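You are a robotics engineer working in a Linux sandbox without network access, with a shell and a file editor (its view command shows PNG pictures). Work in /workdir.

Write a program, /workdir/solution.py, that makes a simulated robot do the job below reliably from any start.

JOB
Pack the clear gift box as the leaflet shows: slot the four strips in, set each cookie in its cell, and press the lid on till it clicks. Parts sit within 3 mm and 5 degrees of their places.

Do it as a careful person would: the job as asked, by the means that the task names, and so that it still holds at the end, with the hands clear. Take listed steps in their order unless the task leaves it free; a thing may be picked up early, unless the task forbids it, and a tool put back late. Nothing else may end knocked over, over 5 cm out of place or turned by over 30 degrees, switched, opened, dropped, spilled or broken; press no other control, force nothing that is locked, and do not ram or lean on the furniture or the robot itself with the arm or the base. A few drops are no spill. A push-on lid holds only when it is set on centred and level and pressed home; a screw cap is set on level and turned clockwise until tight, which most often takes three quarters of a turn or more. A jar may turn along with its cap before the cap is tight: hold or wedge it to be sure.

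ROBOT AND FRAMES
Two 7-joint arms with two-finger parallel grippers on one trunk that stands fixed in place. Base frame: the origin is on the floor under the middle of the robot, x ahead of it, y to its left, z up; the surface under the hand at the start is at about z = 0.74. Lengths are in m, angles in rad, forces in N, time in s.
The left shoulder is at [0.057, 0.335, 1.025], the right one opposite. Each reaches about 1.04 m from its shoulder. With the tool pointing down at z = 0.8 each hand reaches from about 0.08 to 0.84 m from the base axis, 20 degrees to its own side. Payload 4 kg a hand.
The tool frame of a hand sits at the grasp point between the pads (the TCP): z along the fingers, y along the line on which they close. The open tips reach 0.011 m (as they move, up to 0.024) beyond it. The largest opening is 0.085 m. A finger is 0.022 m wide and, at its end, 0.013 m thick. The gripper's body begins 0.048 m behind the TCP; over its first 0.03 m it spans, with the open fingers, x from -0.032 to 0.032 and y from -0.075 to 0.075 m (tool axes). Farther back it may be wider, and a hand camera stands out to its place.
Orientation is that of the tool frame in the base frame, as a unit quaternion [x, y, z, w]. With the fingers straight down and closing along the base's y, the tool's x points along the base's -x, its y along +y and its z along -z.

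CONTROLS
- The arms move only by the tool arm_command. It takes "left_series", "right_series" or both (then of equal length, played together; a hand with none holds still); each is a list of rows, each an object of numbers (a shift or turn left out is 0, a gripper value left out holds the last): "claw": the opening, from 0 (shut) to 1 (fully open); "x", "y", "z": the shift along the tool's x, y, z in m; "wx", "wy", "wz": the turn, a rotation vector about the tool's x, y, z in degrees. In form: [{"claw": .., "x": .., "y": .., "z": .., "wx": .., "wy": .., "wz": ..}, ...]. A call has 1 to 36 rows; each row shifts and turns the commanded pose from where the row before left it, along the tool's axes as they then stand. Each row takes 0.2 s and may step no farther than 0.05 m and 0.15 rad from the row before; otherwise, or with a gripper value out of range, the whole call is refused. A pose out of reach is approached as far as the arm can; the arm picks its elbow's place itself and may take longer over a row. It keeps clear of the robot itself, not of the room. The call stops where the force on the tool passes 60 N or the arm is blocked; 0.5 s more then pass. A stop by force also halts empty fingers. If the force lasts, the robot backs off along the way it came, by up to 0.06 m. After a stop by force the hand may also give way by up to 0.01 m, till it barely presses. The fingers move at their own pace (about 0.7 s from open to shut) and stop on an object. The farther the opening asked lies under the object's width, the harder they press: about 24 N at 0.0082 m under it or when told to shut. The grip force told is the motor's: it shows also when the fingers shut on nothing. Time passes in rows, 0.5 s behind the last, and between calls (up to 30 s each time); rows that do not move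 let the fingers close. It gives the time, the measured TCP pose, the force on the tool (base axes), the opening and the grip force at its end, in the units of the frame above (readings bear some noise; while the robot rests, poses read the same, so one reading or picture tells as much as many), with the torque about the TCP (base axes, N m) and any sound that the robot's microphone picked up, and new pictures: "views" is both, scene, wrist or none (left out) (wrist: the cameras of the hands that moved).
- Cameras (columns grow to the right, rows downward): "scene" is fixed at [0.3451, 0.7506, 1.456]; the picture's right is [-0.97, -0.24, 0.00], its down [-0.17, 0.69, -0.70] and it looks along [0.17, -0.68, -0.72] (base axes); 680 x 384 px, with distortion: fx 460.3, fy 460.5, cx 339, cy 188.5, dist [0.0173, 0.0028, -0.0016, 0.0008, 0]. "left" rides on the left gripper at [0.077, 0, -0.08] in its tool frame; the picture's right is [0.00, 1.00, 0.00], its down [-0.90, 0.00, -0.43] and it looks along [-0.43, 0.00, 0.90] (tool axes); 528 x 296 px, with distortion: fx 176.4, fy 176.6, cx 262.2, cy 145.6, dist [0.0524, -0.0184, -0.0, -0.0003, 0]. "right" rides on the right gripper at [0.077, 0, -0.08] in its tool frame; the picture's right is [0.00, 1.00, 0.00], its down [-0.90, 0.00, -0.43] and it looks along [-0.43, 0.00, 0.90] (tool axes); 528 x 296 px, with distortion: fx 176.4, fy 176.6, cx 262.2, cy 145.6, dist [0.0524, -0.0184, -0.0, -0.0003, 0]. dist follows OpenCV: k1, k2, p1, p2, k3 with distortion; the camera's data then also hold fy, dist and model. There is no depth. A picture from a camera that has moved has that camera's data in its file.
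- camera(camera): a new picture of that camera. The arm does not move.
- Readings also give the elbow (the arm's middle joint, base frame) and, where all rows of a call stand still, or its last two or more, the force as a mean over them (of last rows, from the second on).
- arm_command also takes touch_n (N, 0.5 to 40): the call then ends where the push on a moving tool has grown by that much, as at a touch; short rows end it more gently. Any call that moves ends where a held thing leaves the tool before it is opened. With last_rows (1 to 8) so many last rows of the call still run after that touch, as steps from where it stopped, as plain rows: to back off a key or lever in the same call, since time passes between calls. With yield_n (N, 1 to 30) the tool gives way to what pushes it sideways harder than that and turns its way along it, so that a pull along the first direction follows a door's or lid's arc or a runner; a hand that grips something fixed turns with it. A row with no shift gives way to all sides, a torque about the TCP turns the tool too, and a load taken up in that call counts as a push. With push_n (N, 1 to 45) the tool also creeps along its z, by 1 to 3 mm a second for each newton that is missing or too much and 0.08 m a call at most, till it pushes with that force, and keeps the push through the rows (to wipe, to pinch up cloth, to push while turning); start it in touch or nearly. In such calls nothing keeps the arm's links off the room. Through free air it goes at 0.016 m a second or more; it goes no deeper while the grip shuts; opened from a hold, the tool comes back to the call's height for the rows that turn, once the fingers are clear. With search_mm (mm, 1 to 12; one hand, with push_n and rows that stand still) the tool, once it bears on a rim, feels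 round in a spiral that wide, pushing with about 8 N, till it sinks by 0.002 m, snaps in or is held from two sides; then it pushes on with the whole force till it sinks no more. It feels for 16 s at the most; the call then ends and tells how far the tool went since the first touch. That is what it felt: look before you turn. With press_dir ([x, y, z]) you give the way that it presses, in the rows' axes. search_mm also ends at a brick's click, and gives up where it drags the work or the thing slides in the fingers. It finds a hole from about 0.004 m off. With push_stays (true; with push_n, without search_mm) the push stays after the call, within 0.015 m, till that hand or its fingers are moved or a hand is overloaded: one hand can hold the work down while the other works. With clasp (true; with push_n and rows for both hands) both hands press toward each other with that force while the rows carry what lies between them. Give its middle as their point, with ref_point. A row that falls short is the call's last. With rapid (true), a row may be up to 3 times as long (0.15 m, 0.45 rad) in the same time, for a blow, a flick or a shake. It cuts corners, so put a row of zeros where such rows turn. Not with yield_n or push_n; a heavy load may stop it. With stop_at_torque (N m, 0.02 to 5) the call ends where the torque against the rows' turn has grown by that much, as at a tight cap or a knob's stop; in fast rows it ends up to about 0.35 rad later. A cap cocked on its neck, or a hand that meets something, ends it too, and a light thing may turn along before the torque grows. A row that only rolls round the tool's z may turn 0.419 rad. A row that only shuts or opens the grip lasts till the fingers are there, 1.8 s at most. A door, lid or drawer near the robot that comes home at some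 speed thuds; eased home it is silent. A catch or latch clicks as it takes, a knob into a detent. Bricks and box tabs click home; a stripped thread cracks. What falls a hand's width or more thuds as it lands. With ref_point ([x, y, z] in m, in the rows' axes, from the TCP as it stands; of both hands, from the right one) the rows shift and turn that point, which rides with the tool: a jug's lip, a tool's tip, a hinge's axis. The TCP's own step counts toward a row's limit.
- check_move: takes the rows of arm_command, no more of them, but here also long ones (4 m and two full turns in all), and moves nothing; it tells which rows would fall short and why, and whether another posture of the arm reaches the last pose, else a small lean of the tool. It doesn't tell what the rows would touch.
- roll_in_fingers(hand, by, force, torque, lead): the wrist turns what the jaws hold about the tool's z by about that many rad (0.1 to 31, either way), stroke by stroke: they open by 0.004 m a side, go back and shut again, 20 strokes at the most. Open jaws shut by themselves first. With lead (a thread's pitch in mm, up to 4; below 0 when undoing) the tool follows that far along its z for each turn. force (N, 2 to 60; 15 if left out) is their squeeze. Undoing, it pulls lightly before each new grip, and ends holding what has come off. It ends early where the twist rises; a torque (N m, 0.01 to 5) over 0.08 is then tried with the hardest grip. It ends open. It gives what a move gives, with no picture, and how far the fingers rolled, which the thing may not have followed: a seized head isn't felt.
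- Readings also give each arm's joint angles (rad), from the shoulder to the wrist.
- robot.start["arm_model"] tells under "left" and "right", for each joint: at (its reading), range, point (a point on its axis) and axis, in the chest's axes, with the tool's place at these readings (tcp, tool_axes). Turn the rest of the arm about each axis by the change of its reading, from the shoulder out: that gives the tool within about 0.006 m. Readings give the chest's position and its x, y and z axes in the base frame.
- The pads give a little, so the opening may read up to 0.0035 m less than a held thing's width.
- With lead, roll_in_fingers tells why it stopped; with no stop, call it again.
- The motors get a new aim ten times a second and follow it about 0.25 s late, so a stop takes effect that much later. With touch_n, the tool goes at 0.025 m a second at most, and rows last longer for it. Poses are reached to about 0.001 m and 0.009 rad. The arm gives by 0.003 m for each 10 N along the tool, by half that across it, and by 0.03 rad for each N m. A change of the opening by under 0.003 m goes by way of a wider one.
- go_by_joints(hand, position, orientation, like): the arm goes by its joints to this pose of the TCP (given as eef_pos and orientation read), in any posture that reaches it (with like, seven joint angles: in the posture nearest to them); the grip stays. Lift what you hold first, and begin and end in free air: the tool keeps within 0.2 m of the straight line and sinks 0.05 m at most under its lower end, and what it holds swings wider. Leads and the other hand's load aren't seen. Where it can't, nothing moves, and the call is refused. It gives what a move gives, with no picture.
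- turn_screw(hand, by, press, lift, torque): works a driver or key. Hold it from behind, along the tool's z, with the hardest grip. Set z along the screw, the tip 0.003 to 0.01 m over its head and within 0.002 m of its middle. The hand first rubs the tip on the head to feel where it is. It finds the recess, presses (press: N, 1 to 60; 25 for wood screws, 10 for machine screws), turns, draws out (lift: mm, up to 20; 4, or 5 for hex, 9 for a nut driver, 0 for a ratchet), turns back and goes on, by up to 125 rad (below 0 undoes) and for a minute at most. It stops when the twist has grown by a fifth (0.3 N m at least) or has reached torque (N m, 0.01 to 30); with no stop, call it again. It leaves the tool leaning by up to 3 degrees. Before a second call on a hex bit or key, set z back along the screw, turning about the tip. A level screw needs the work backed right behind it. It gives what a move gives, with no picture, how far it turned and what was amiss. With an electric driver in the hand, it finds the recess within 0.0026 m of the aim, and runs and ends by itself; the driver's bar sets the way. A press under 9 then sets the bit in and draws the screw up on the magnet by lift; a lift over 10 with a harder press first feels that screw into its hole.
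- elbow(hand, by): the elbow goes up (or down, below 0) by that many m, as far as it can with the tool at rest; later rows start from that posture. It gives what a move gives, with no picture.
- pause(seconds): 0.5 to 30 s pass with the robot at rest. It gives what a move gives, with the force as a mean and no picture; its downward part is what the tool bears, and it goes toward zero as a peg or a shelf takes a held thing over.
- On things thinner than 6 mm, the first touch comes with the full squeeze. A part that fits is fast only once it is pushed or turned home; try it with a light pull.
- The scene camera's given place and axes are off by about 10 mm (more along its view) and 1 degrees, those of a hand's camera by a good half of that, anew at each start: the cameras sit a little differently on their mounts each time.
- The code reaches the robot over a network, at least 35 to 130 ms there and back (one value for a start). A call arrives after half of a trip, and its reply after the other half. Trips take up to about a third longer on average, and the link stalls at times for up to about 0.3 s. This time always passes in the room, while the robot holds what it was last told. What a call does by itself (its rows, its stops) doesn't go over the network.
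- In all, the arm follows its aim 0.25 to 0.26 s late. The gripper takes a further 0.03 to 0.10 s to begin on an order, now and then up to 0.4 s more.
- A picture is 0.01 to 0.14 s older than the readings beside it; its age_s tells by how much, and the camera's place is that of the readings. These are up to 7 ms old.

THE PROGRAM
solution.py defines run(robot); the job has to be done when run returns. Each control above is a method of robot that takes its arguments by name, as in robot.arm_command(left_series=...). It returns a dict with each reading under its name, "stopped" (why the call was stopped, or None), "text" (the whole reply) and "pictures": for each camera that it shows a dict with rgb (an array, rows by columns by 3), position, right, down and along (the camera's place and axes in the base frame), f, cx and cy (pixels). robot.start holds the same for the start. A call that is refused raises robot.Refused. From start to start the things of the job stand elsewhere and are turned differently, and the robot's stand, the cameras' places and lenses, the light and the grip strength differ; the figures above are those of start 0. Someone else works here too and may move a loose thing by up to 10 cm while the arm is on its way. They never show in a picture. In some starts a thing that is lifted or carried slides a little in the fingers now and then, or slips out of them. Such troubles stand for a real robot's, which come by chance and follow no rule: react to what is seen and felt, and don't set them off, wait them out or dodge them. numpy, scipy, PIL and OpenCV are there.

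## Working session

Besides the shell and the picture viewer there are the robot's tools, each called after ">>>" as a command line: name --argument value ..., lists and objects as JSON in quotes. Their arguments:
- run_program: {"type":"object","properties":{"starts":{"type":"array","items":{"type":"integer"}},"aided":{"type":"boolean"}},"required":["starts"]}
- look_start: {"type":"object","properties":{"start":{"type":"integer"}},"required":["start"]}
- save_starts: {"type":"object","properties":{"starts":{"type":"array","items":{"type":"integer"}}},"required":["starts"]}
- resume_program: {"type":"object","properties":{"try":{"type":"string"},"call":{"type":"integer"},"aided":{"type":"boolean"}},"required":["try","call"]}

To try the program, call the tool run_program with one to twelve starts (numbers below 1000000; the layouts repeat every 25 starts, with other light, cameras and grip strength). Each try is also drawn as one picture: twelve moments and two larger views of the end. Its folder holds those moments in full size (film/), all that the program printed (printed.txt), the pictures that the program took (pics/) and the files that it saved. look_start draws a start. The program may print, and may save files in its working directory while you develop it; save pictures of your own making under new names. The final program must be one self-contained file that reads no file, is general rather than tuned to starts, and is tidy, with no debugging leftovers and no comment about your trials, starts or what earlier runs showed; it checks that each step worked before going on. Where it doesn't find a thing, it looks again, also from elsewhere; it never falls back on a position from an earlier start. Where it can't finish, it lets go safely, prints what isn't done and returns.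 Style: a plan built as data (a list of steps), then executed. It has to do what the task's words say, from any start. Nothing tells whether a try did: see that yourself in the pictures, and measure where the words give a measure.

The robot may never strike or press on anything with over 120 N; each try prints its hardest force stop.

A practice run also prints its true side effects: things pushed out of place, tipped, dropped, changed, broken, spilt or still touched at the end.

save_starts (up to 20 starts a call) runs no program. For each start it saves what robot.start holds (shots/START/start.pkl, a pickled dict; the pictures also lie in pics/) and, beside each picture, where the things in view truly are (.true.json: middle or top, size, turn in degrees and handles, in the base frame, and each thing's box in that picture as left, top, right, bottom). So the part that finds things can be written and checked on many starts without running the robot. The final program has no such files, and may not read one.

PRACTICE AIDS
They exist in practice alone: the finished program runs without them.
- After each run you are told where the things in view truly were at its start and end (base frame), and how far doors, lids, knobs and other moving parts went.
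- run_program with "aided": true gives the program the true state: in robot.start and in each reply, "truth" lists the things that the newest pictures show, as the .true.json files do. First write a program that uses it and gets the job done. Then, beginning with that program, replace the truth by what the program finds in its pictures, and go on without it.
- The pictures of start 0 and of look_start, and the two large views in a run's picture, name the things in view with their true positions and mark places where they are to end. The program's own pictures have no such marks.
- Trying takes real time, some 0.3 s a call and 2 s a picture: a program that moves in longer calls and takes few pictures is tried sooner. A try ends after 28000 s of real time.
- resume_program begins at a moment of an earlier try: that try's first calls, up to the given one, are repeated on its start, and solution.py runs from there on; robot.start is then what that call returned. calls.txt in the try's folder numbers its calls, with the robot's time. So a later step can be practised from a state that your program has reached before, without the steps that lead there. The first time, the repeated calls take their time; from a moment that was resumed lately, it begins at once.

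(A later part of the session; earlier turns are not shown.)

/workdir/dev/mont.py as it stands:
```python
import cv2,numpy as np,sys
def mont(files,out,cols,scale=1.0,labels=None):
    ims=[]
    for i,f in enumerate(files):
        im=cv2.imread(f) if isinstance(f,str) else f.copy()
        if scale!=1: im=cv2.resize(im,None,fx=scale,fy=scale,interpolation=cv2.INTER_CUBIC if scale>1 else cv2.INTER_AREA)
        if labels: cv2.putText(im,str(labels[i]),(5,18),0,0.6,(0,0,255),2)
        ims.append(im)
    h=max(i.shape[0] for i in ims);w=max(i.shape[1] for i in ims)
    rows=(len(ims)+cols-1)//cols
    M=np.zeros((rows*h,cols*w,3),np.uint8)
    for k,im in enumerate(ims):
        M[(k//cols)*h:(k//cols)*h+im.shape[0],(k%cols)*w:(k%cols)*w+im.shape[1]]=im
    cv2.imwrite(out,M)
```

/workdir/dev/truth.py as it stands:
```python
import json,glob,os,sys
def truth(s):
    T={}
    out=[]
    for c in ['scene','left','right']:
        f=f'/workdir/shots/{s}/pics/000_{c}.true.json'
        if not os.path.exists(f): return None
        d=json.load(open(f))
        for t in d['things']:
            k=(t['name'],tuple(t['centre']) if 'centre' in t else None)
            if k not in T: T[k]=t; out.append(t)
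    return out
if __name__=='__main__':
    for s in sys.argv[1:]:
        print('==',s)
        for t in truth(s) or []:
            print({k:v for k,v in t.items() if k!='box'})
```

View /workdir/dev/m4.png

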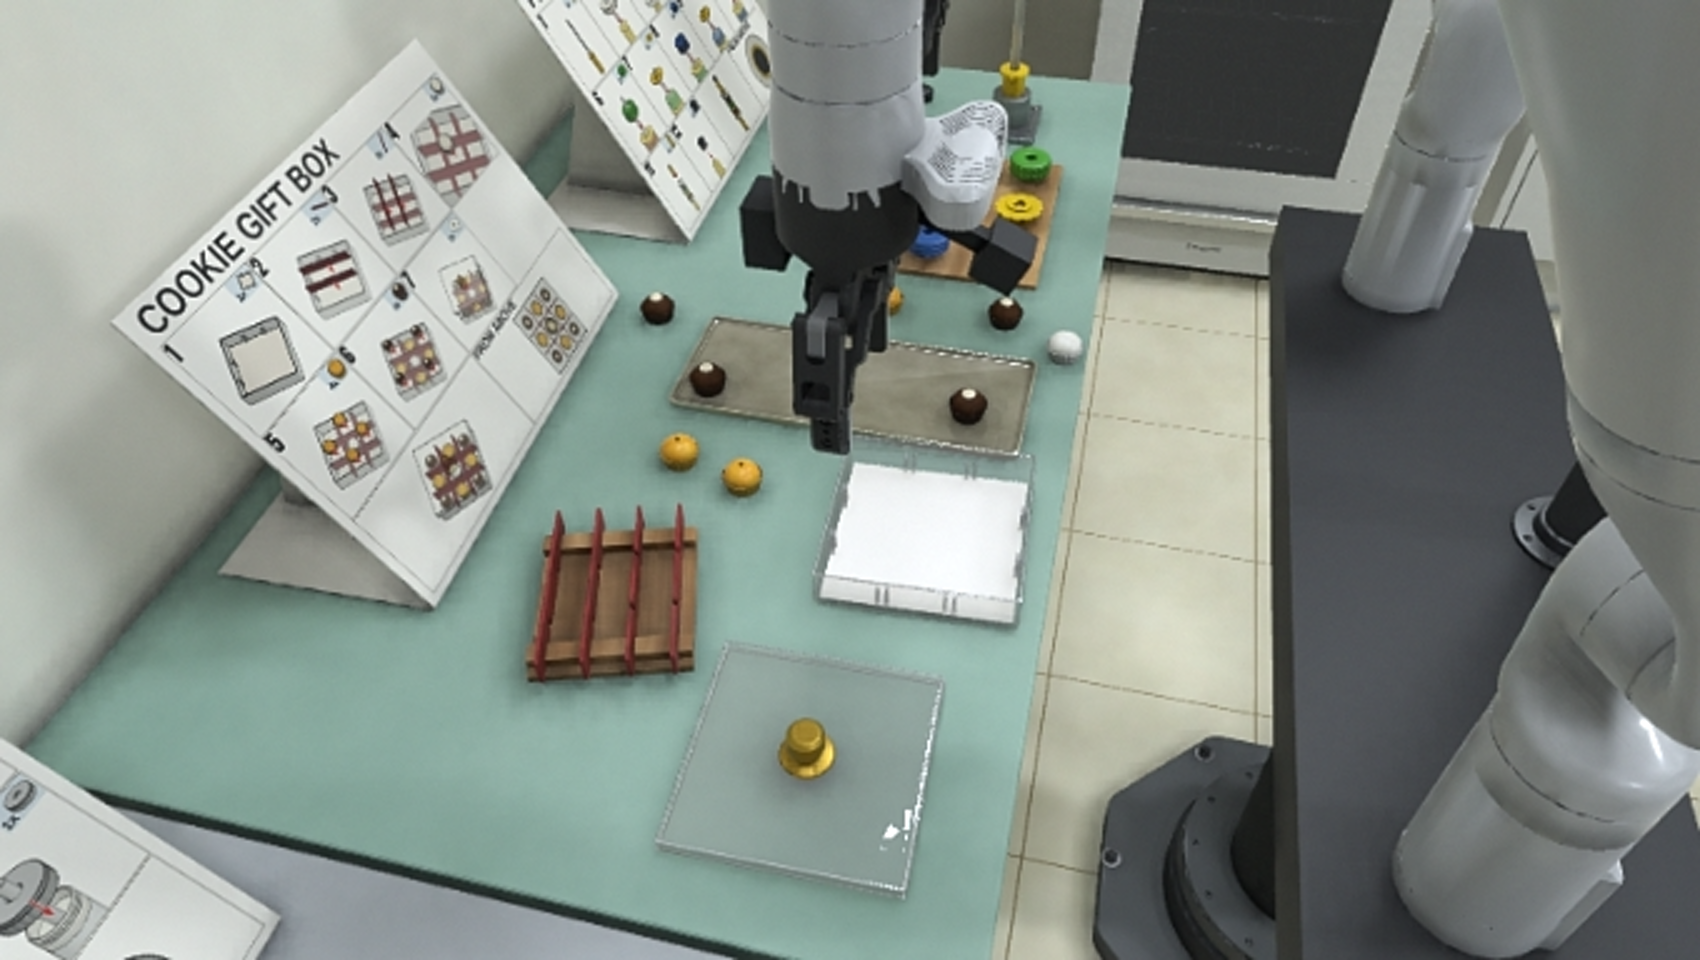

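View /workdir/dev/m1.png

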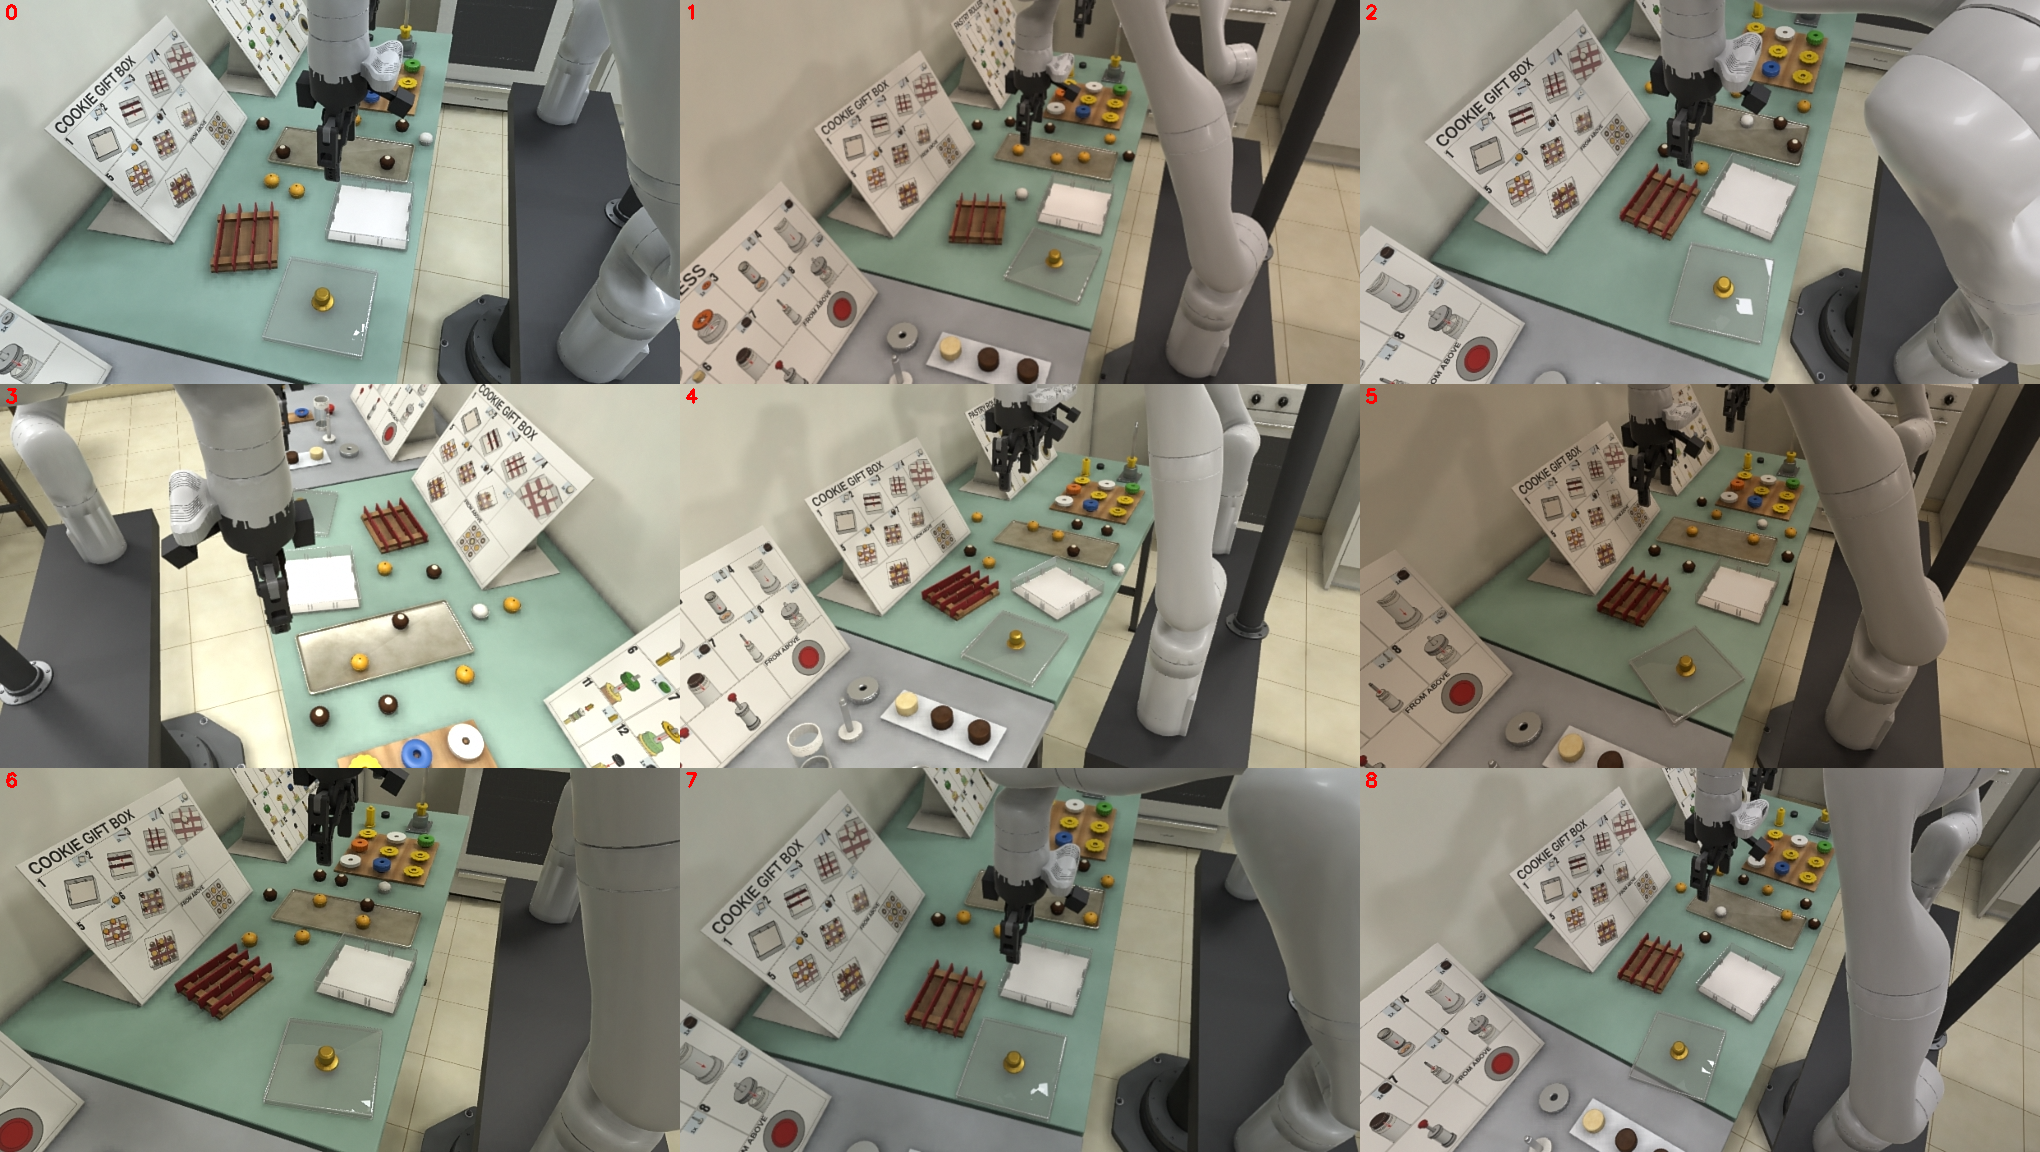

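View /workdir/dev/m2.png

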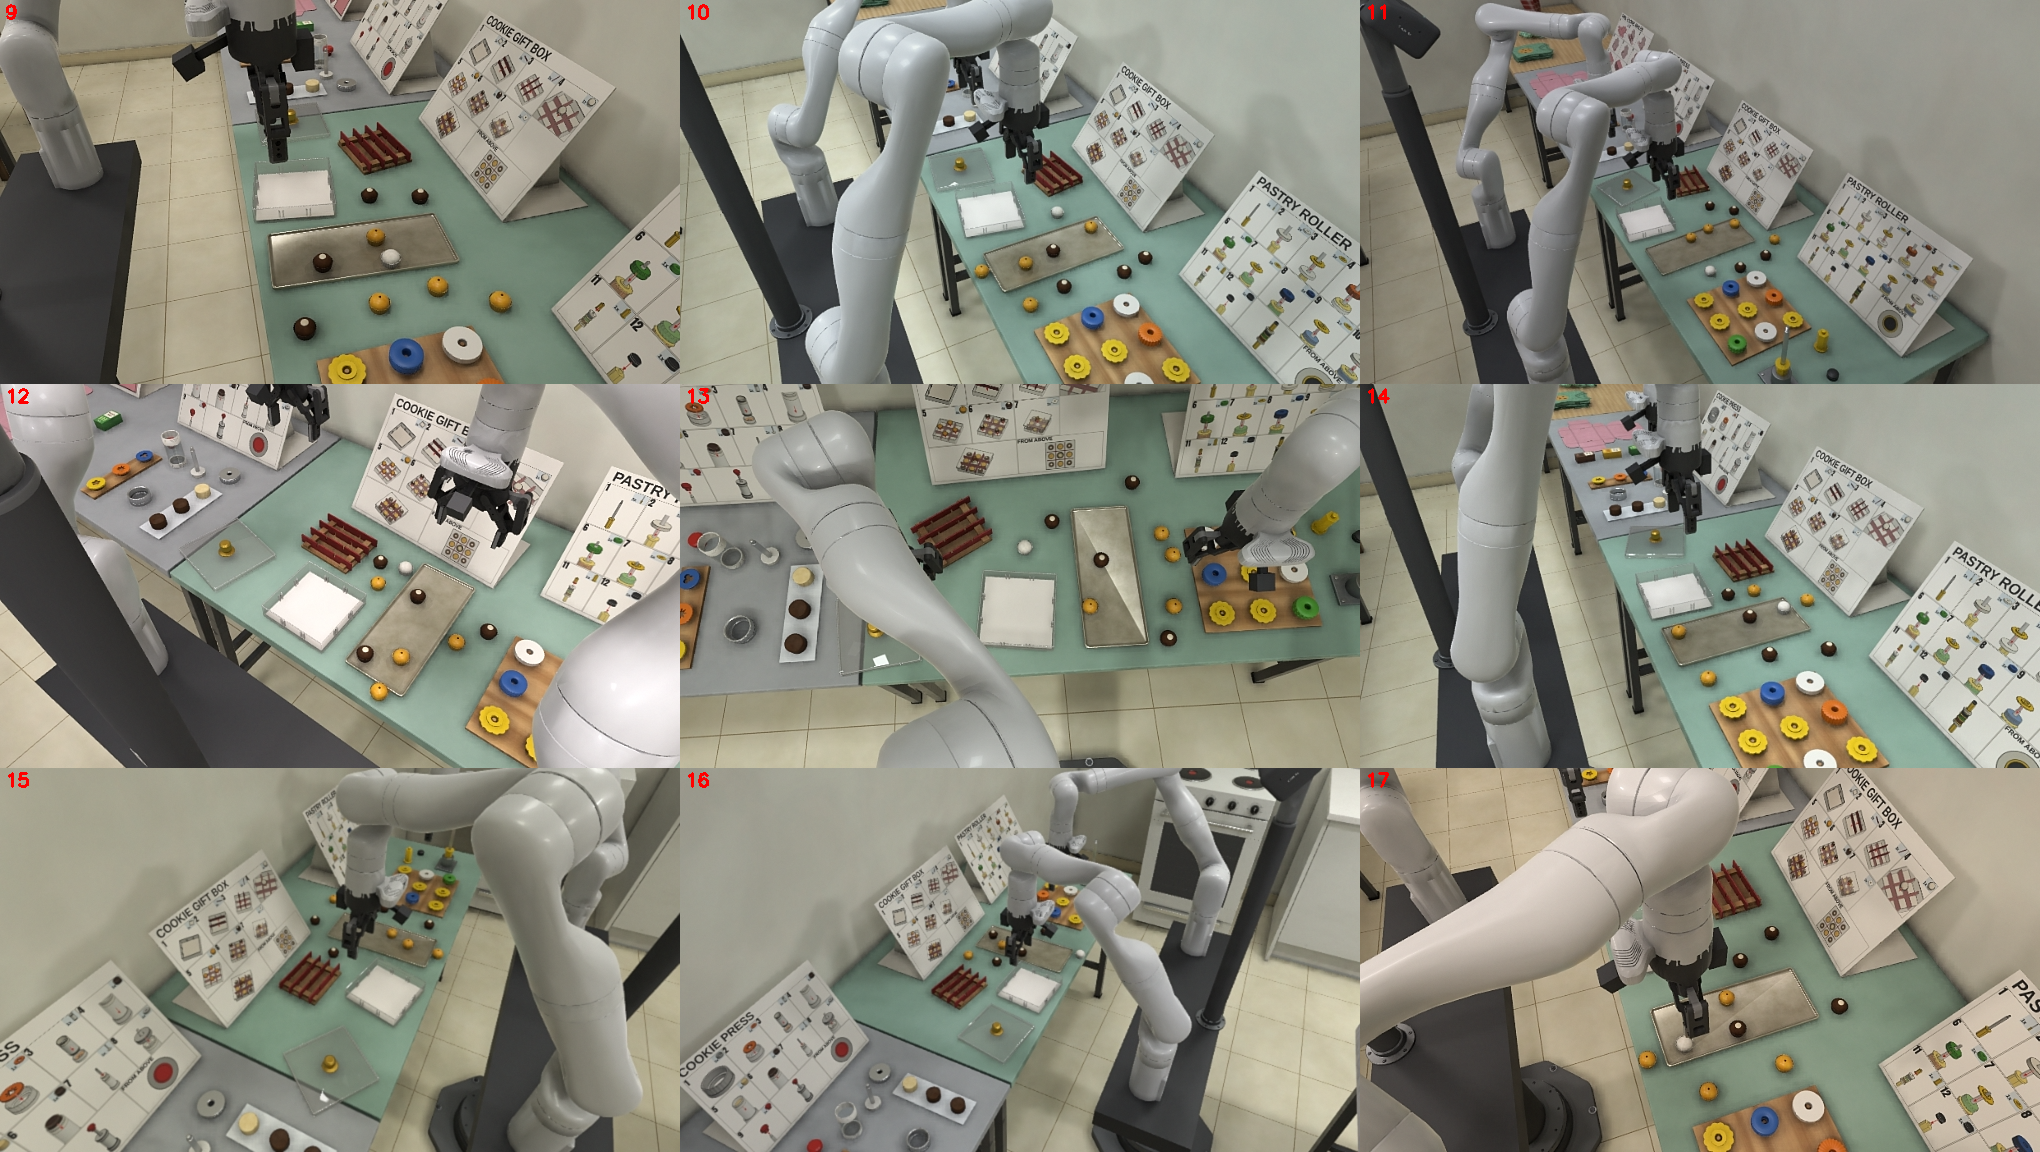

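```bash
cd /workdir; cat > dev/summ.py <<'E'
from truth import *
import numpy as np,pickle
for s in range(25):
    T=truth(s)
    d=pickle.load(open(f'/workdir/shots/{s}/start.pkl','rb'))
    if not T:
        print(s,'none',d['left_eef_pos'],d['right_eef_pos'],d['pictures']['scene']['position']); continue
    b=[t for t in T if 'box' in t['name'] and 'gift' in t['name']][0]
    st=[t for t in T if 'divider' in t['name']]
    l=[t for t in T if 'square lid' in t['name']]
    ck=np.array([t['centre'] for t in T if t['name'].endswith('cookie')])
    oth=[(t['name'],t['centre']) for t in T if not any(k in t['name'] for k in ['gift box','divider','square lid','cookie'])]
    print(s,'box',b['centre'],b['yaw'],'strips',np.mean([t['centre'] for t in st],0).round(3),st[0]['yaw'],[t['tilt'] for t in st],'lid',l[0]['centre'][:2] if l else None,l[0]['yaw'] if l else None,'ck',len(ck),ck.min(0)[:2],ck.max(0)[:2],oth)
E
cd dev; python3 summ.py
```

```text
0 box [0.453, 0.119, 0.758] -87.0 strips [0.68 0.24 0.76] -72.0 [0, 0, 180, 180] lid [0.495, 0.342] 2.0 ck 9 [ 0.371 -0.188] [0.78  0.092] [('blue grooved ring', [0.533, -0.281, 0.765])]
1 box [0.358, -0.011, 0.758] -90.0 strips [0.569 0.114 0.76 ] -76.0 [0, 0, 180, 180] lid [0.361, 0.188] -96.0 ck 9 [ 0.264 -0.331] [ 0.725 -0.011] [('wooden strip rack', [0.569, 0.114, 0.749])]
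2 box [0.426, 0.082, 0.758] -98.0 strips [0.606 0.156 0.76 ] -98.0 [0, 0, 180, 180] lid [0.419, 0.302] 5.0 ck 9 [ 0.368 -0.248] [0.768 0.038] [('yellow fluted disc', [0.397, -0.331, 0.761])]
3 none [0.4942, 0.2263, 1.0369] [0.4141, -0.2002, 1.0757] [ 0.4121 -0.5272  1.4786]
4 box [0.373, 0.056, 0.758] -113.0 strips [0.576 0.167 0.76 ] -108.0 [0, 0, 180, 180] lid [0.38, 0.274] 175.0 ck 9 [ 0.262 -0.273] [0.725 0.019] []
5 none [0.5164, 0.1691, 1.0349] [0.4882, -0.2391, 1.0388] [0.1777 0.7968 1.4232]
6 none [0.4509, 0.0905, 1.0603] [0.4688, -0.2749, 1.0531] [0.2474 0.689  1.377 ]
7 box [0.482, 0.073, 0.758] -4.0 strips [0.666 0.186 0.76 ] -92.0 [0, 0, 180, 180] lid [0.495, 0.29] -90.0 ck 9 [ 0.395 -0.305] [ 0.762 -0.023] [('wooden strip rack', [0.665, 0.186, 0.749])]
8 box [0.372, 0.076, 0.758] -98.0 strips [0.6  0.13 0.76] -86.0 [0, 0, 180, 180] lid [0.416, 0.31] 10.0 ck 9 [ 0.271 -0.292] [ 0.677 -0.018] []
9 box [0.5, 0.151, 0.758] -98.0 strips [0.71  0.261 0.76 ] -79.0 [0, 0, 180, 180] lid [0.545, 0.442] -91.0 ck 9 [ 0.456 -0.217] [0.768 0.098] [('yellow fluted disc', [0.497, -0.281, 0.761])]
10 box [0.469, 0.145, 0.758] 169.0 strips [0.696 0.217 0.76 ] -82.0 [0, 0, 180, 180] lid [0.464, 0.364] 81.0 ck 9 [ 0.371 -0.189] [0.748 0.063] []
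11 box [0.502, 0.184, 0.758] -6.0 strips [0.733 0.325 0.76 ] -98.0 [0, 0, 180, 180] lid [0.526, 0.402] -77.0 ck 9 [ 0.573 -0.159] [0.824 0.154] [('yellow fluted disc', [0.497, -0.231, 0.761])]
12 box [0.364, 0.137, 0.758] -91.0 strips [0.552 0.207 0.76 ] -93.0 [0, 0, 180, 180] lid [0.37, 0.409] 167.0 ck 9 [ 0.277 -0.195] [0.578 0.093] []
13 box [0.533, 0.197, 0.758] -97.0 strips [0.728 0.336 0.76 ] -61.0 [0, 0, 180, 180] lid [0.512, 0.498] -83.0 ck 9 [ 0.453 -0.155] [0.832 0.172] [('yellow fluted disc', [0.497, -0.231, 0.761])]
14 none [0.5076, 0.1941, 1.0444] [0.423, -0.1805, 1.0819] [ 0.1459 -0.9844  1.5489]
15 box [0.466, 0.102, 0.758] -102.0 strips [0.676 0.149 0.76 ] -96.0 [0, 0, 180, 180] lid [0.5, 0.369] 145.0 ck 9 [ 0.377 -0.25 ] [0.79  0.025] [('blue grooved ring', [0.533, -0.331, 0.765])]
16 box [0.503, 0.126, 0.758] 175.0 strips [0.712 0.223 0.76 ] -101.0 [0, 0, 180, 180] lid [0.516, 0.337] 171.0 ck 9 [ 0.413 -0.198] [0.765 0.07 ] []
17 box [0.548, 0.077, 0.758] 177.0 strips [0.724 0.174 0.76 ] -86.0 [0, 0, 180, 180] lid [0.526, 0.294] -120.0 ck 9 [ 0.417 -0.295] [0.829 0.015] [('yellow fluted disc', [0.497, -0.381, 0.761])]
18 box [0.375, 0.081, 0.758] -94.0 strips [0.568 0.206 0.76 ] -66.0 [0, 0, 180, 180] lid [0.353, 0.31] -169.0 ck 9 [ 0.329 -0.257] [0.613 0.026] [('white guide ring', [0.519, -0.331, 0.761])]
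19 box [0.512, 0.197, 0.758] -85.0 strips [0.712 0.303 0.76 ] -87.0 [0, 0, 180, 180] lid [0.517, 0.471] -2.0 ck 9 [ 0.409 -0.144] [0.811 0.157] [('yellow fluted disc', [0.497, -0.231, 0.761])]
20 box [0.426, 0.084, 0.758] -112.0 strips [0.638 0.162 0.76 ] -83.0 [0, 0, 180, 180] lid [0.524, 0.356] -87.0 ck 9 [ 0.386 -0.288] [0.708 0.035] [('blue grooved ring', [0.483, -0.381, 0.765])]
21 box [0.528, 0.028, 0.758] -86.0 strips [0.708 0.179 0.76 ] -88.0 [0, 0, 180, 180] lid [0.522, 0.239] 73.0 ck 9 [ 0.403 -0.295] [0.812 0.022] [('wooden strip rack', [0.709, 0.179, 0.749])]
22 box [0.44, -0.021, 0.758] -165.0 strips [0.616 0.073 0.76 ] -90.0 [0, 0, 180, 180] lid [0.41, 0.194] -96.0 ck 9 [ 0.32  -0.339] [ 0.735 -0.213] [('orange ribbed ring', [0.569, -0.517, 0.765])]
23 none [0.4918, 0.2309, 0.9814] [0.5149, -0.1739, 1.0226] [-0.0254 -0.3557  1.4506]
24 none [0.5242, 0.1421, 0.9996] [0.5101, -0.3052, 1.0354] [ 0.3201 -0.1462  1.7699]
```

```bash
cd /workdir; cat > dev/base.py <<'E'
import numpy as np, cv2, pickle, os, time
from scipy.spatial.transform import Rotation as Rot
np.set_printoptions(precision=4,suppress=True,linewidth=200)
DOWN=np.array([[-1.,0,0],[0,1,0],[0,0,-1]])
def down(yaw=0,pitch=0):
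    return Rot.from_euler('z',yaw,degrees=True).as_matrix()@Rot.from_euler('y',-pitch,degrees=True).as_matrix()@DOWN
class Arm:
    def __init__(s,robot,side):
        s.r=robot;s.side=side;s.take(robot.start);s.log=[]
    def take(s,rep):
        s.rep=rep
        if s.side+'_eef_pos' in rep:
            s.p=np.array(rep[s.side+'_eef_pos']);s.R=Rot.from_quat(rep[s.side+'_orientation']).as_matrix()
    def rows(s,p,R,step=0.04,ang=0.12,p0=None,R0=None):
        p0=s.p if p0 is None else p0; R0=s.R if R0 is None else R0
        p=np.array(p,float)
        w=Rot.from_matrix(R0.T@R).as_rotvec()
        n=int(max(1,np.ceil(np.linalg.norm(p-p0)/step),np.ceil(np.linalg.norm(w)/ang)))
        rows=[];Rc=R0.copy()
        for i in range(n):
            d=Rc.T@(p-p0)/n; wd=np.degrees(w/n)
            rows.append(dict(x=d[0],y=d[1],z=d[2],wx=wd[0],wy=wd[1],wz=wd[2]))
            Rc=Rc@Rot.from_rotvec(w/n).as_matrix()
        return [{k:float(v) for k,v in r.items()} for r in rows]
    def cmd(s,rows,**kw):
        rep=s.r.arm_command(**{s.side+'_series':rows},**kw);s.take(rep);return rep
    def go(s,p,R=None,claw=None,step=0.04,hold=0,**kw):
        R=s.R if R is None else R
        rows=s.rows(p,R,step)
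        if claw is not None: rows[0]['claw']=claw
        rows+= [dict(x=0.)]*hold
        while len(rows)>36:
            s.cmd(rows[:36]);rows=rows[36:]
        rep=s.cmd(rows,**kw)
        print(s.side,'go',np.array(p),'err mm',(s.p-p)*1000,'deg',np.degrees(Rot.from_matrix(s.R@R.T).as_rotvec()),rep['stopped'],'F',rep[s.side+'_wrist_force'],'w',rep[s.side+'_grip_width'],'t',rep['time'])
        return rep
    def shot(s,tag=''):
        rep=s.r.camera(camera=s.side)
        pic=rep['pictures'][s.side]
        s.log.append(dict(tag=tag,p=s.p,R=s.R,pic=pic,truth=rep.get('truth'),w=s.rep.get(s.side+'_grip_width')))
        return pic
    def save(s,name=None):
        pickle.dump(s.log,open(name or s.side+'.pkl','wb'))
E
cat > dev/explore1.py <<'E'
def run(robot):
    print(os.getcwd(), os.path.exists('/workdir/dev/base.py'), [a for a in dir(robot) if not a.startswith('__')])
    L=Arm(robot,'left')
    r=L.go([0.60,0.15,1.0],down(0,20),views='wrist'); print(r['text']); print(r.keys())
    L.go([0.72,0.15,0.95],down(0,25));
    r=robot.camera(camera='left'); print(r['text'],r.keys())
    for y,z,x in [(0.24,0.96,0.80),(0.15,0.96,0.80),(0.06,0.96,0.80),(0.06,0.88,0.76),(0.15,0.88,0.76),(0.24,0.88,0.76)]:
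        L.go([x,y,z],down(0,25)); L.shot('leaf')
    L.go([0.6,0.2,0.95],down(0,0))
    L.go([0.68,0.24,0.83],down(18,0)); L.shot('strips')
    L.go([0.62,0.22,0.83],down(18,0)); L.shot('strips')
    L.go([0.68,0.24,0.83],down(-72,0)); L.shot('strips')
    L.go([0.50,0.119,0.86],down(0,-20)); L.shot('box')
    L.go([0.453,0.119,0.81],down(0,0)); L.shot('box')
    L.go([0.50,0.119,0.80],down(0,0)); L.shot('box')
    L.go([0.495,0.342,0.83],down(0,0)); L.shot('lid')
    L.go([0.45,0.342,0.81],down(0,0)); L.shot('lid')
    L.go([0.622,0.092,0.85],down(0,0))
    L.go([0.622,0.092,0.76],down(0,0)); L.shot('cookie')
    L.go([0.622,0.092,0.85],down(0,0))
    L.go([0.447,-0.039,0.85],down(0,0))
    L.go([0.447,-0.039,0.765],down(0,0)); L.shot('cookie')
    L.go([0.447,-0.039,0.85],down(0,0))
    L.save()
E
cat dev/base.py dev/explore1.py > solution.py
```

```text
(no output)
```

>>> run_program --starts '[0]' --aided true

```text
start 0: the program ran to its end; ended at 40 s after 40 calls; force stops 0; side effects: none; picture: runs/004_start0/film.png
truly, at the start (base frame, m): clear gift box middle [0.453, 0.119, 0.758], turned -87.0 degrees; red divider strip middle [0.632, 0.225, 0.76], turned -72.0 degrees; red divider strip middle [0.664, 0.235, 0.76], turned -72.0 degrees; red divider strip middle [0.695, 0.245, 0.76], turned -72.0 degrees; red divider strip middle [0.727, 0.255, 0.76], turned -72.0 degrees; white sugar cookie middle [0.371, -0.147, 0.753], turned -7.0 degrees; yellow pineapple cookie middle [0.556, -0.184, 0.753], turned 94.0 degrees; yellow pineapple cookie middle [0.568, -0.008, 0.757], turned -157.0 degrees; yellow pineapple cookie middle [0.686, 0.074, 0.753], turned -41.0 degrees; yellow pineapple cookie middle [0.622, 0.092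, 0.753], turned 75.0 degrees; brown cocoa cookie middle [0.447, -0.039, 0.757], turned 90.0 degrees; brown cocoa cookie middle [0.435, -0.188, 0.753], turned -86.0 degrees; brown cocoa cookie middle [0.692, -0.021, 0.757], turned 144.0 degrees; brown cocoa cookie middle [0.78, -0.119, 0.753], turned -171.0 degrees; clear square lid middle [0.495, 0.342, 0.76], turned 2.0 degrees; blue grooved ring middle [0.533, -0.281, 0.765], turned -90.0 degrees
truly, at the end (base frame, m): clear gift box middle [0.453, 0.119, 0.758], turned -87.0 degrees; red divider strip middle [0.632, 0.225, 0.76], turned -72.0 degrees; red divider strip middle [0.664, 0.235, 0.76], turned -72.0 degrees; red divider strip middle [0.695, 0.245, 0.76], turned -72.0 degrees; red divider strip middle [0.727, 0.255, 0.76], turned -72.0 degrees; white sugar cookie middle [0.371, -0.147, 0.753], turned -7.0 degrees; yellow pineapple cookie middle [0.556, -0.184, 0.753], turned 94.0 degrees; yellow pineapple cookie middle [0.568, -0.008, 0.757], turned -157.0 degrees; yellow pineapple cookie middle [0.686, 0.074, 0.753], turned -41.0 degrees; yellow pineapple cookie middle [0.622, 0.092, 0.753], turned 75.0 degrees; brown cocoa cookie middle [0.447, -0.039, 0.757], turned 90.0 degrees; brown cocoa cookie middle [0.435, -0.188, 0.753], turned -86.0 degrees; brown cocoa cookie middle [0.692, -0.021, 0.757], turned 144.0 degrees; brown cocoa cookie middle [0.78, -0.119, 0.753], turned -171.0 degrees; clear square lid middle [0.495, 0.342, 0.76], turned 2.0 degrees; long cookie tray middle [0.558, -0.057, 0.744], turned -90.0 degrees
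1.4 -0.5  1.5] deg [-0.1989 -0.1819 -0.1615] None F [-0.6, -0.2, 1.1] w 0.0852 t 6.2
left go [0.8  0.15 0.96] err mm [-1.3 -0.1 -0.9] deg [ 0.2734 -0.07   -0.1742] None F [0.1, 0.0, 0.1] w 0.0852 t 7.7
left go [0.8  0.06 0.96] err mm [0.5 1.5 1.4] deg [-0.0496  0.0419  0.2238] None F [-0.1, 0.0, 0.6] w 0.0852 t 9.8
left go [0.76 0.06 0.88] err mm [-1.3 -3.4 -0.4] deg [0.0623 0.0419 0.2486] None F [-0.3, 0.1, 0.1] w 0.0852 t 11.9
left go [0.76 0.15 0.88] err mm [ 1.6 -0.5  0.9] deg [-0.0375  0.0419 -0.3606] None F [-0.2, 0.1, 0.6] w 0.0852 t 13.3
left go [0.76 0.24 0.88] err mm [ 0.6  1.1 -0.3] deg [-0.1119  0.0419 -0.0248] None F [0.3, -0.4, -0.1] w 0.0852 t 14.7
left go [0.6  0.2  0.95] err mm [-1.   2.3 -2.2] deg [ 0.2292 -0.3438  0.1146] None F [-0.1, -0.3, 0.4] w 0.0852 t 16.5
left go [0.68 0.24 0.83] err mm [-1.  -2.8 -0.2] deg [-0.0538  0.3394  0.0584] None F [-1.3, 0.3, 1.0] w 0.0852 t 18.0
left go [0.62 0.22 0.83] err mm [-0.4  0.   0.7] deg [-0.3215 -0.1669 -0.0547] None F [0.3, -0.3, 0.1] w 0.0852 t 19.3
left go [0.68 0.24 0.83] err mm [-18.7  -5.3  -1.8] deg [-0.1193  0.2298 28.5674] None F [-0.1, -0.6, -0.1] w 0.0852 t 22.6
left go [0.5   0.119 0.86 ] err mm [ 0.5 -0.5  0.5] deg [ 0.2855 -0.3028  0.2988] None F [0.0, 0.2, 0.9] w 0.0852 t 24.7
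left go [0.453 0.119 0.81 ] err mm [1.3 0.2 0.1] deg [-0.2292  0.1146 -0.1146] None F [-0.2, 0.9, 0.4] w 0.0852 t 26.1
left go [0.5   0.119 0.8  ] err mm [-1.5 -1.1  0.8] deg [ 0.      0.2292 -0.1146] None F [0.2, -0.2, -0.4] w 0.0852 t 27.2
left go [0.495 0.342 0.83 ] err mm [-1.3  2.1  0.7] deg [-0.2292 -0.1146 -0.2292] None F [-0.6, 0.3, -0.2] w 0.0852 t 29.1
left go [0.45  0.342 0.81 ] err mm [ 0.4 -1.2 -1.4] deg [ 0.3438 -0.2292  0.    ] None F [0.4, 0.1, -0.3] w 0.0852 t 30.2
left go [0.622 0.092 0.85 ] err mm [ 1.8 -0.9 -0.2] deg [ 0.2292  0.2292 -0.1146] None F [-0.9, -0.3, -0.8] w 0.0852 t 32.7
left go [0.622 0.092 0.76 ] err mm [ 0.6  3.1 -0.1] deg [-0.3438 -0.2292  0.2292] None F [0.3, 0.3, 0.2] w 0.0852 t 33.9
left go [0.622 0.092 0.85 ] err mm [ 2.5 -1.1  1.1] deg [0.     0.1146 0.1146] None F [-0.5, 0.3, 0.0] w 0.0852 t 35.2
left go [ 0.447 -0.039  0.85 ] err mm [-1.5 -0.9  0.6] deg [ 0.2292 -0.1146  0.1146] None F [0.5, 0.0, 0.3] w 0.0852 t 37.1
left go [ 0.447 -0.039  0.765] err mm [-0.3 -1.4 -2.2] deg [0.     0.1146 0.    ] None F [-0.3, -1.2, -0.5] w 0.0852 t 38.3
left go [ 0.447 -0.039  0.85 ] err mm [-0.8  2.1  1. ] deg [-0.2292  0.1146  0.    ] None F [1.0, -0.1, -0.4] w 0.0852 t 39.8
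```

```bash
cd /workdir; ls runs/004_start0 runs/004_start0/pics; head -c 3500 runs/004_start0/printed.txt; cat runs/004_start0/calls.txt | head -20
```

```text
runs/004_start0:
calls.txt
film
film.png
left.pkl
pics
printed.txt
solution.py

runs/004_start0/pics:
000_left.json
000_left.png
000_right.json
000_right.png
000_scene.json
000_scene.png
001_left.json
001_left.png
003_left.json
003_left.png
006_left.json
006_left.png
008_left.json
008_left.png
010_left.json
010_left.png
013_left.json
013_left.png
015_left.json
015_left.png
017_left.json
017_left.png
021_left.json
021_left.png
023_left.json
023_left.png
025_left.json
025_left.png
028_left.json
028_left.png
030_left.json
030_left.png
032_left.json
032_left.png
034_left.json
034_left.png
037_left.json
037_left.png
040_left.json
040_left.png
045_left.json
045_left.png
/workdir/runs/004_start0 True ['Refused', '_answer', '_n', 'start']
left go [0.6  0.15 1.  ] err mm [-0.4  0.5  0.8] deg [0.2058 0.077  0.1526] None F [-0.4, -0.2, 0.4] w 0.0852 t 2.4
time: 2.4
left_eef_pos: [0.5996, 0.1505, 1.0008]
left_orientation: [-0.001, 0.985, 0.002, 0.173]
left_wrist_force: [-0.4, -0.2, 0.4]
left_wrist_torque: [0.01, -0.04, -0.04]
left_grip_width: 0.0852
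left_finger_force: 0.0
left_joint angles: [-0.157, 0.602, -0.923, 1.489, 0.78, 1.072, 2.211]
left_elbow: [0.2905, 0.3718, 1.3734]
right_eef_pos: [0.5237, -0.1442, 1.0039]
right_orientation: [-0.001, 1.0, 0.002, 0.0]
right_wrist_force: [0.0, -0.2, 0.1]
right_wrist_torque: [-0.01, -0.01, 0.0]
right_grip_width: 0.0853
right_finger_force: 0.0
right_joint angles: [-0.024, 0.583, -0.705, 1.337, 0.372, 1.353, 2.466]
right_elbow: [0.2876, -0.3432, 1.3782]
left joints allow a turn about the tool's z of: [1.047, -6.283]
chest position: [-0.0, 0.0001, 1.0248]
chest axes: [[1.0, 0.0, 0.0], [0.0, 1.0, 0.0], [0.0, 0.0, 1.0]]
dict_keys(['stopped', 'text', 'time', 'left_eef_pos', 'left_orientation', 'left_wrist_force', 'left_wrist_torque', 'left_grip_width', 'left_finger_force', 'left_joint angles', 'left_elbow', 'right_eef_pos', 'right_orientation', 'right_wrist_force', 'right_wrist_torque', 'right_grip_width', 'right_finger_force', 'right_joint angles', 'right_elbow', "left joints allow a turn about the tool's z of", 'chest position', 'chest axes', 'truth', 'pictures'])
left go [0.72 0.15 0.95] err mm [ 0.8 -0.6 -1.3] deg [-0.1367  0.0419  0.0871] None F [-0.1, -0.4, -0.3] w 0.0852 t 4.5
taken dict_keys(['stopped', 'text', 'taken', 'truth', 'pictures'])
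left go [0.8  0.24 0.96] err mm [ 1.4 -0.5  1.5] deg [-0.1989 -0.1819 -0.1615] None F [-0.6, -0.2, 1.1] w 0.0852 t 6.2
left go [0.8  0.15 0.96] err mm [-1.3 -0.1 -0.9] deg [ 0.2734 -0.07   -0.1742] None F [0.1, 0.0, 0.1] w 0.0852 t 7.7
left go [0.8  0.06 0.96] err mm [0.5 1.5 1.4] deg [-0.0496  0.0419  0.2238] None F [-0.1, 0.0, 0.6] w 0.0852 t 9.8
left go [0.76 0.06 0.88] err mm [-1.3 -3.4 -0.4] deg [0.0623 0.0419 0.2486] None F [-0.3, 0.1, 0.1] w 0.0852 t 11.9
left go [0.76 0.15 0.88] err mm [ 1.6 -0.5  0.9] deg [-0.0375  0.0419 -0.3606] None F [-0.2, 0.1, 0.6] w 0.0852 t 13.3
left go [0.76 0.24 0.88] err mm [ 0.6  1.1 -0.3] deg [-0.1119  0.0419 -0.0248] None F [0.3, -0.4, -0.1] w 0.0852 t 14.7
left go [0.6  0.2  0.95] err mm [-1.   2.3 -2.2] deg [ 0.2292 -0.3438  0.1146] None F [-0.1, -0.3, 0.4] w 0.0852 t 16.5
left go [0.68 0.24 0.83] err mm [-1.  -2.8 -0.2] deg [-0.0538  0.3394  0.0584] None F [-1.3, 0.3, 1.0] w 0.0852 t 18.0
left go [0.62 0.22 0.83] err mm [-0.4  0.   0.7] deg [-0.3215 -0.1669 -0.0547] None F [0.3, -0.3, 0.1] w 0.0852 t 19.3
left go [0.68 0.24 0.83] err mm [-18.7  -5.3  -1.8] deg [-0.1193  0.2298 28.5674] None F [-0.1, -0.6, -0.1] w 0.0852 t 22.6
left go [0.5   0.119 0.86 ] err mm [ 0.5 -0.5  0.5] deg [ 0.2855 -0.3028  0.2988] None F [0.0, 0.2, 0.9] w 0.0852 t 24.7
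left go [0.453 0.119 0.81 ] err mm [1.3 0.2 0.1] deg [-0.2292  0.1146 -0.1146] None F [-0.2, 0.9, 0.4] w 0.0852 t 26.1
left go [0.5   0.119 0.8  ] err mm [-1.5 -1.1  0.8] deg [ 0.      0.2292 -0.1146] None F [0.2, -0.2, -0.4] w 0.0852 t 27.2
left go [0.495 0.342 0.83 ] err mm [-1.3  2.1  0.7] deg [-0.2292 -0.1146 -0.2292] None F [-0.6, 0.3, -0.2] w 0.0852 t 29.1
left go [0.45  0.342 0.81 ] err mm [ 0.4 -1.2 -1.4] deg [ 0.3438 -0.2292  0.    ] None F [0.4, 0.1, -0.3] w 0.0852 t 30.2
left go [0.622 0.092 0.85 ] err mm [ 1.8 -0.9 -0.2] deg [ 0.2291 2.4 s arm_command
2 4.5 s arm_command
3 4.7 s camera
4 6.2 s arm_command
5 6.3 s camera
6 7.7 s arm_command
7 7.8 s camera
8 9.8 s arm_command
9 9.9 s camera
10 11.9 s arm_command
11 12.0 s camera
12 13.3 s arm_command
13 13.5 s camera
14 14.7 s arm_command
15 14.8 s camera
16 16.5 s arm_command
17 18.0 s arm_command
18 18.1 s camera
19 19.3 s arm_command
20 19.4 s camera
```

```bash
cd /workdir; python3 -c "
import sys,pickle; sys.path.insert(0,'dev')
from mont import *
L=pickle.load(open('runs/004_start0/left.pkl','rb'))
ims=[l['pic']['rgb'][:,:,::-1].copy() for l in L]
mont(ims[:6],'dev/m1.png',2,1.9)
mont(ims[6:10],'dev/m2.png',2,1.9)
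mont(ims[10:16],'dev/m3.png',2,1.9)
"
```

```text
(no output)
```

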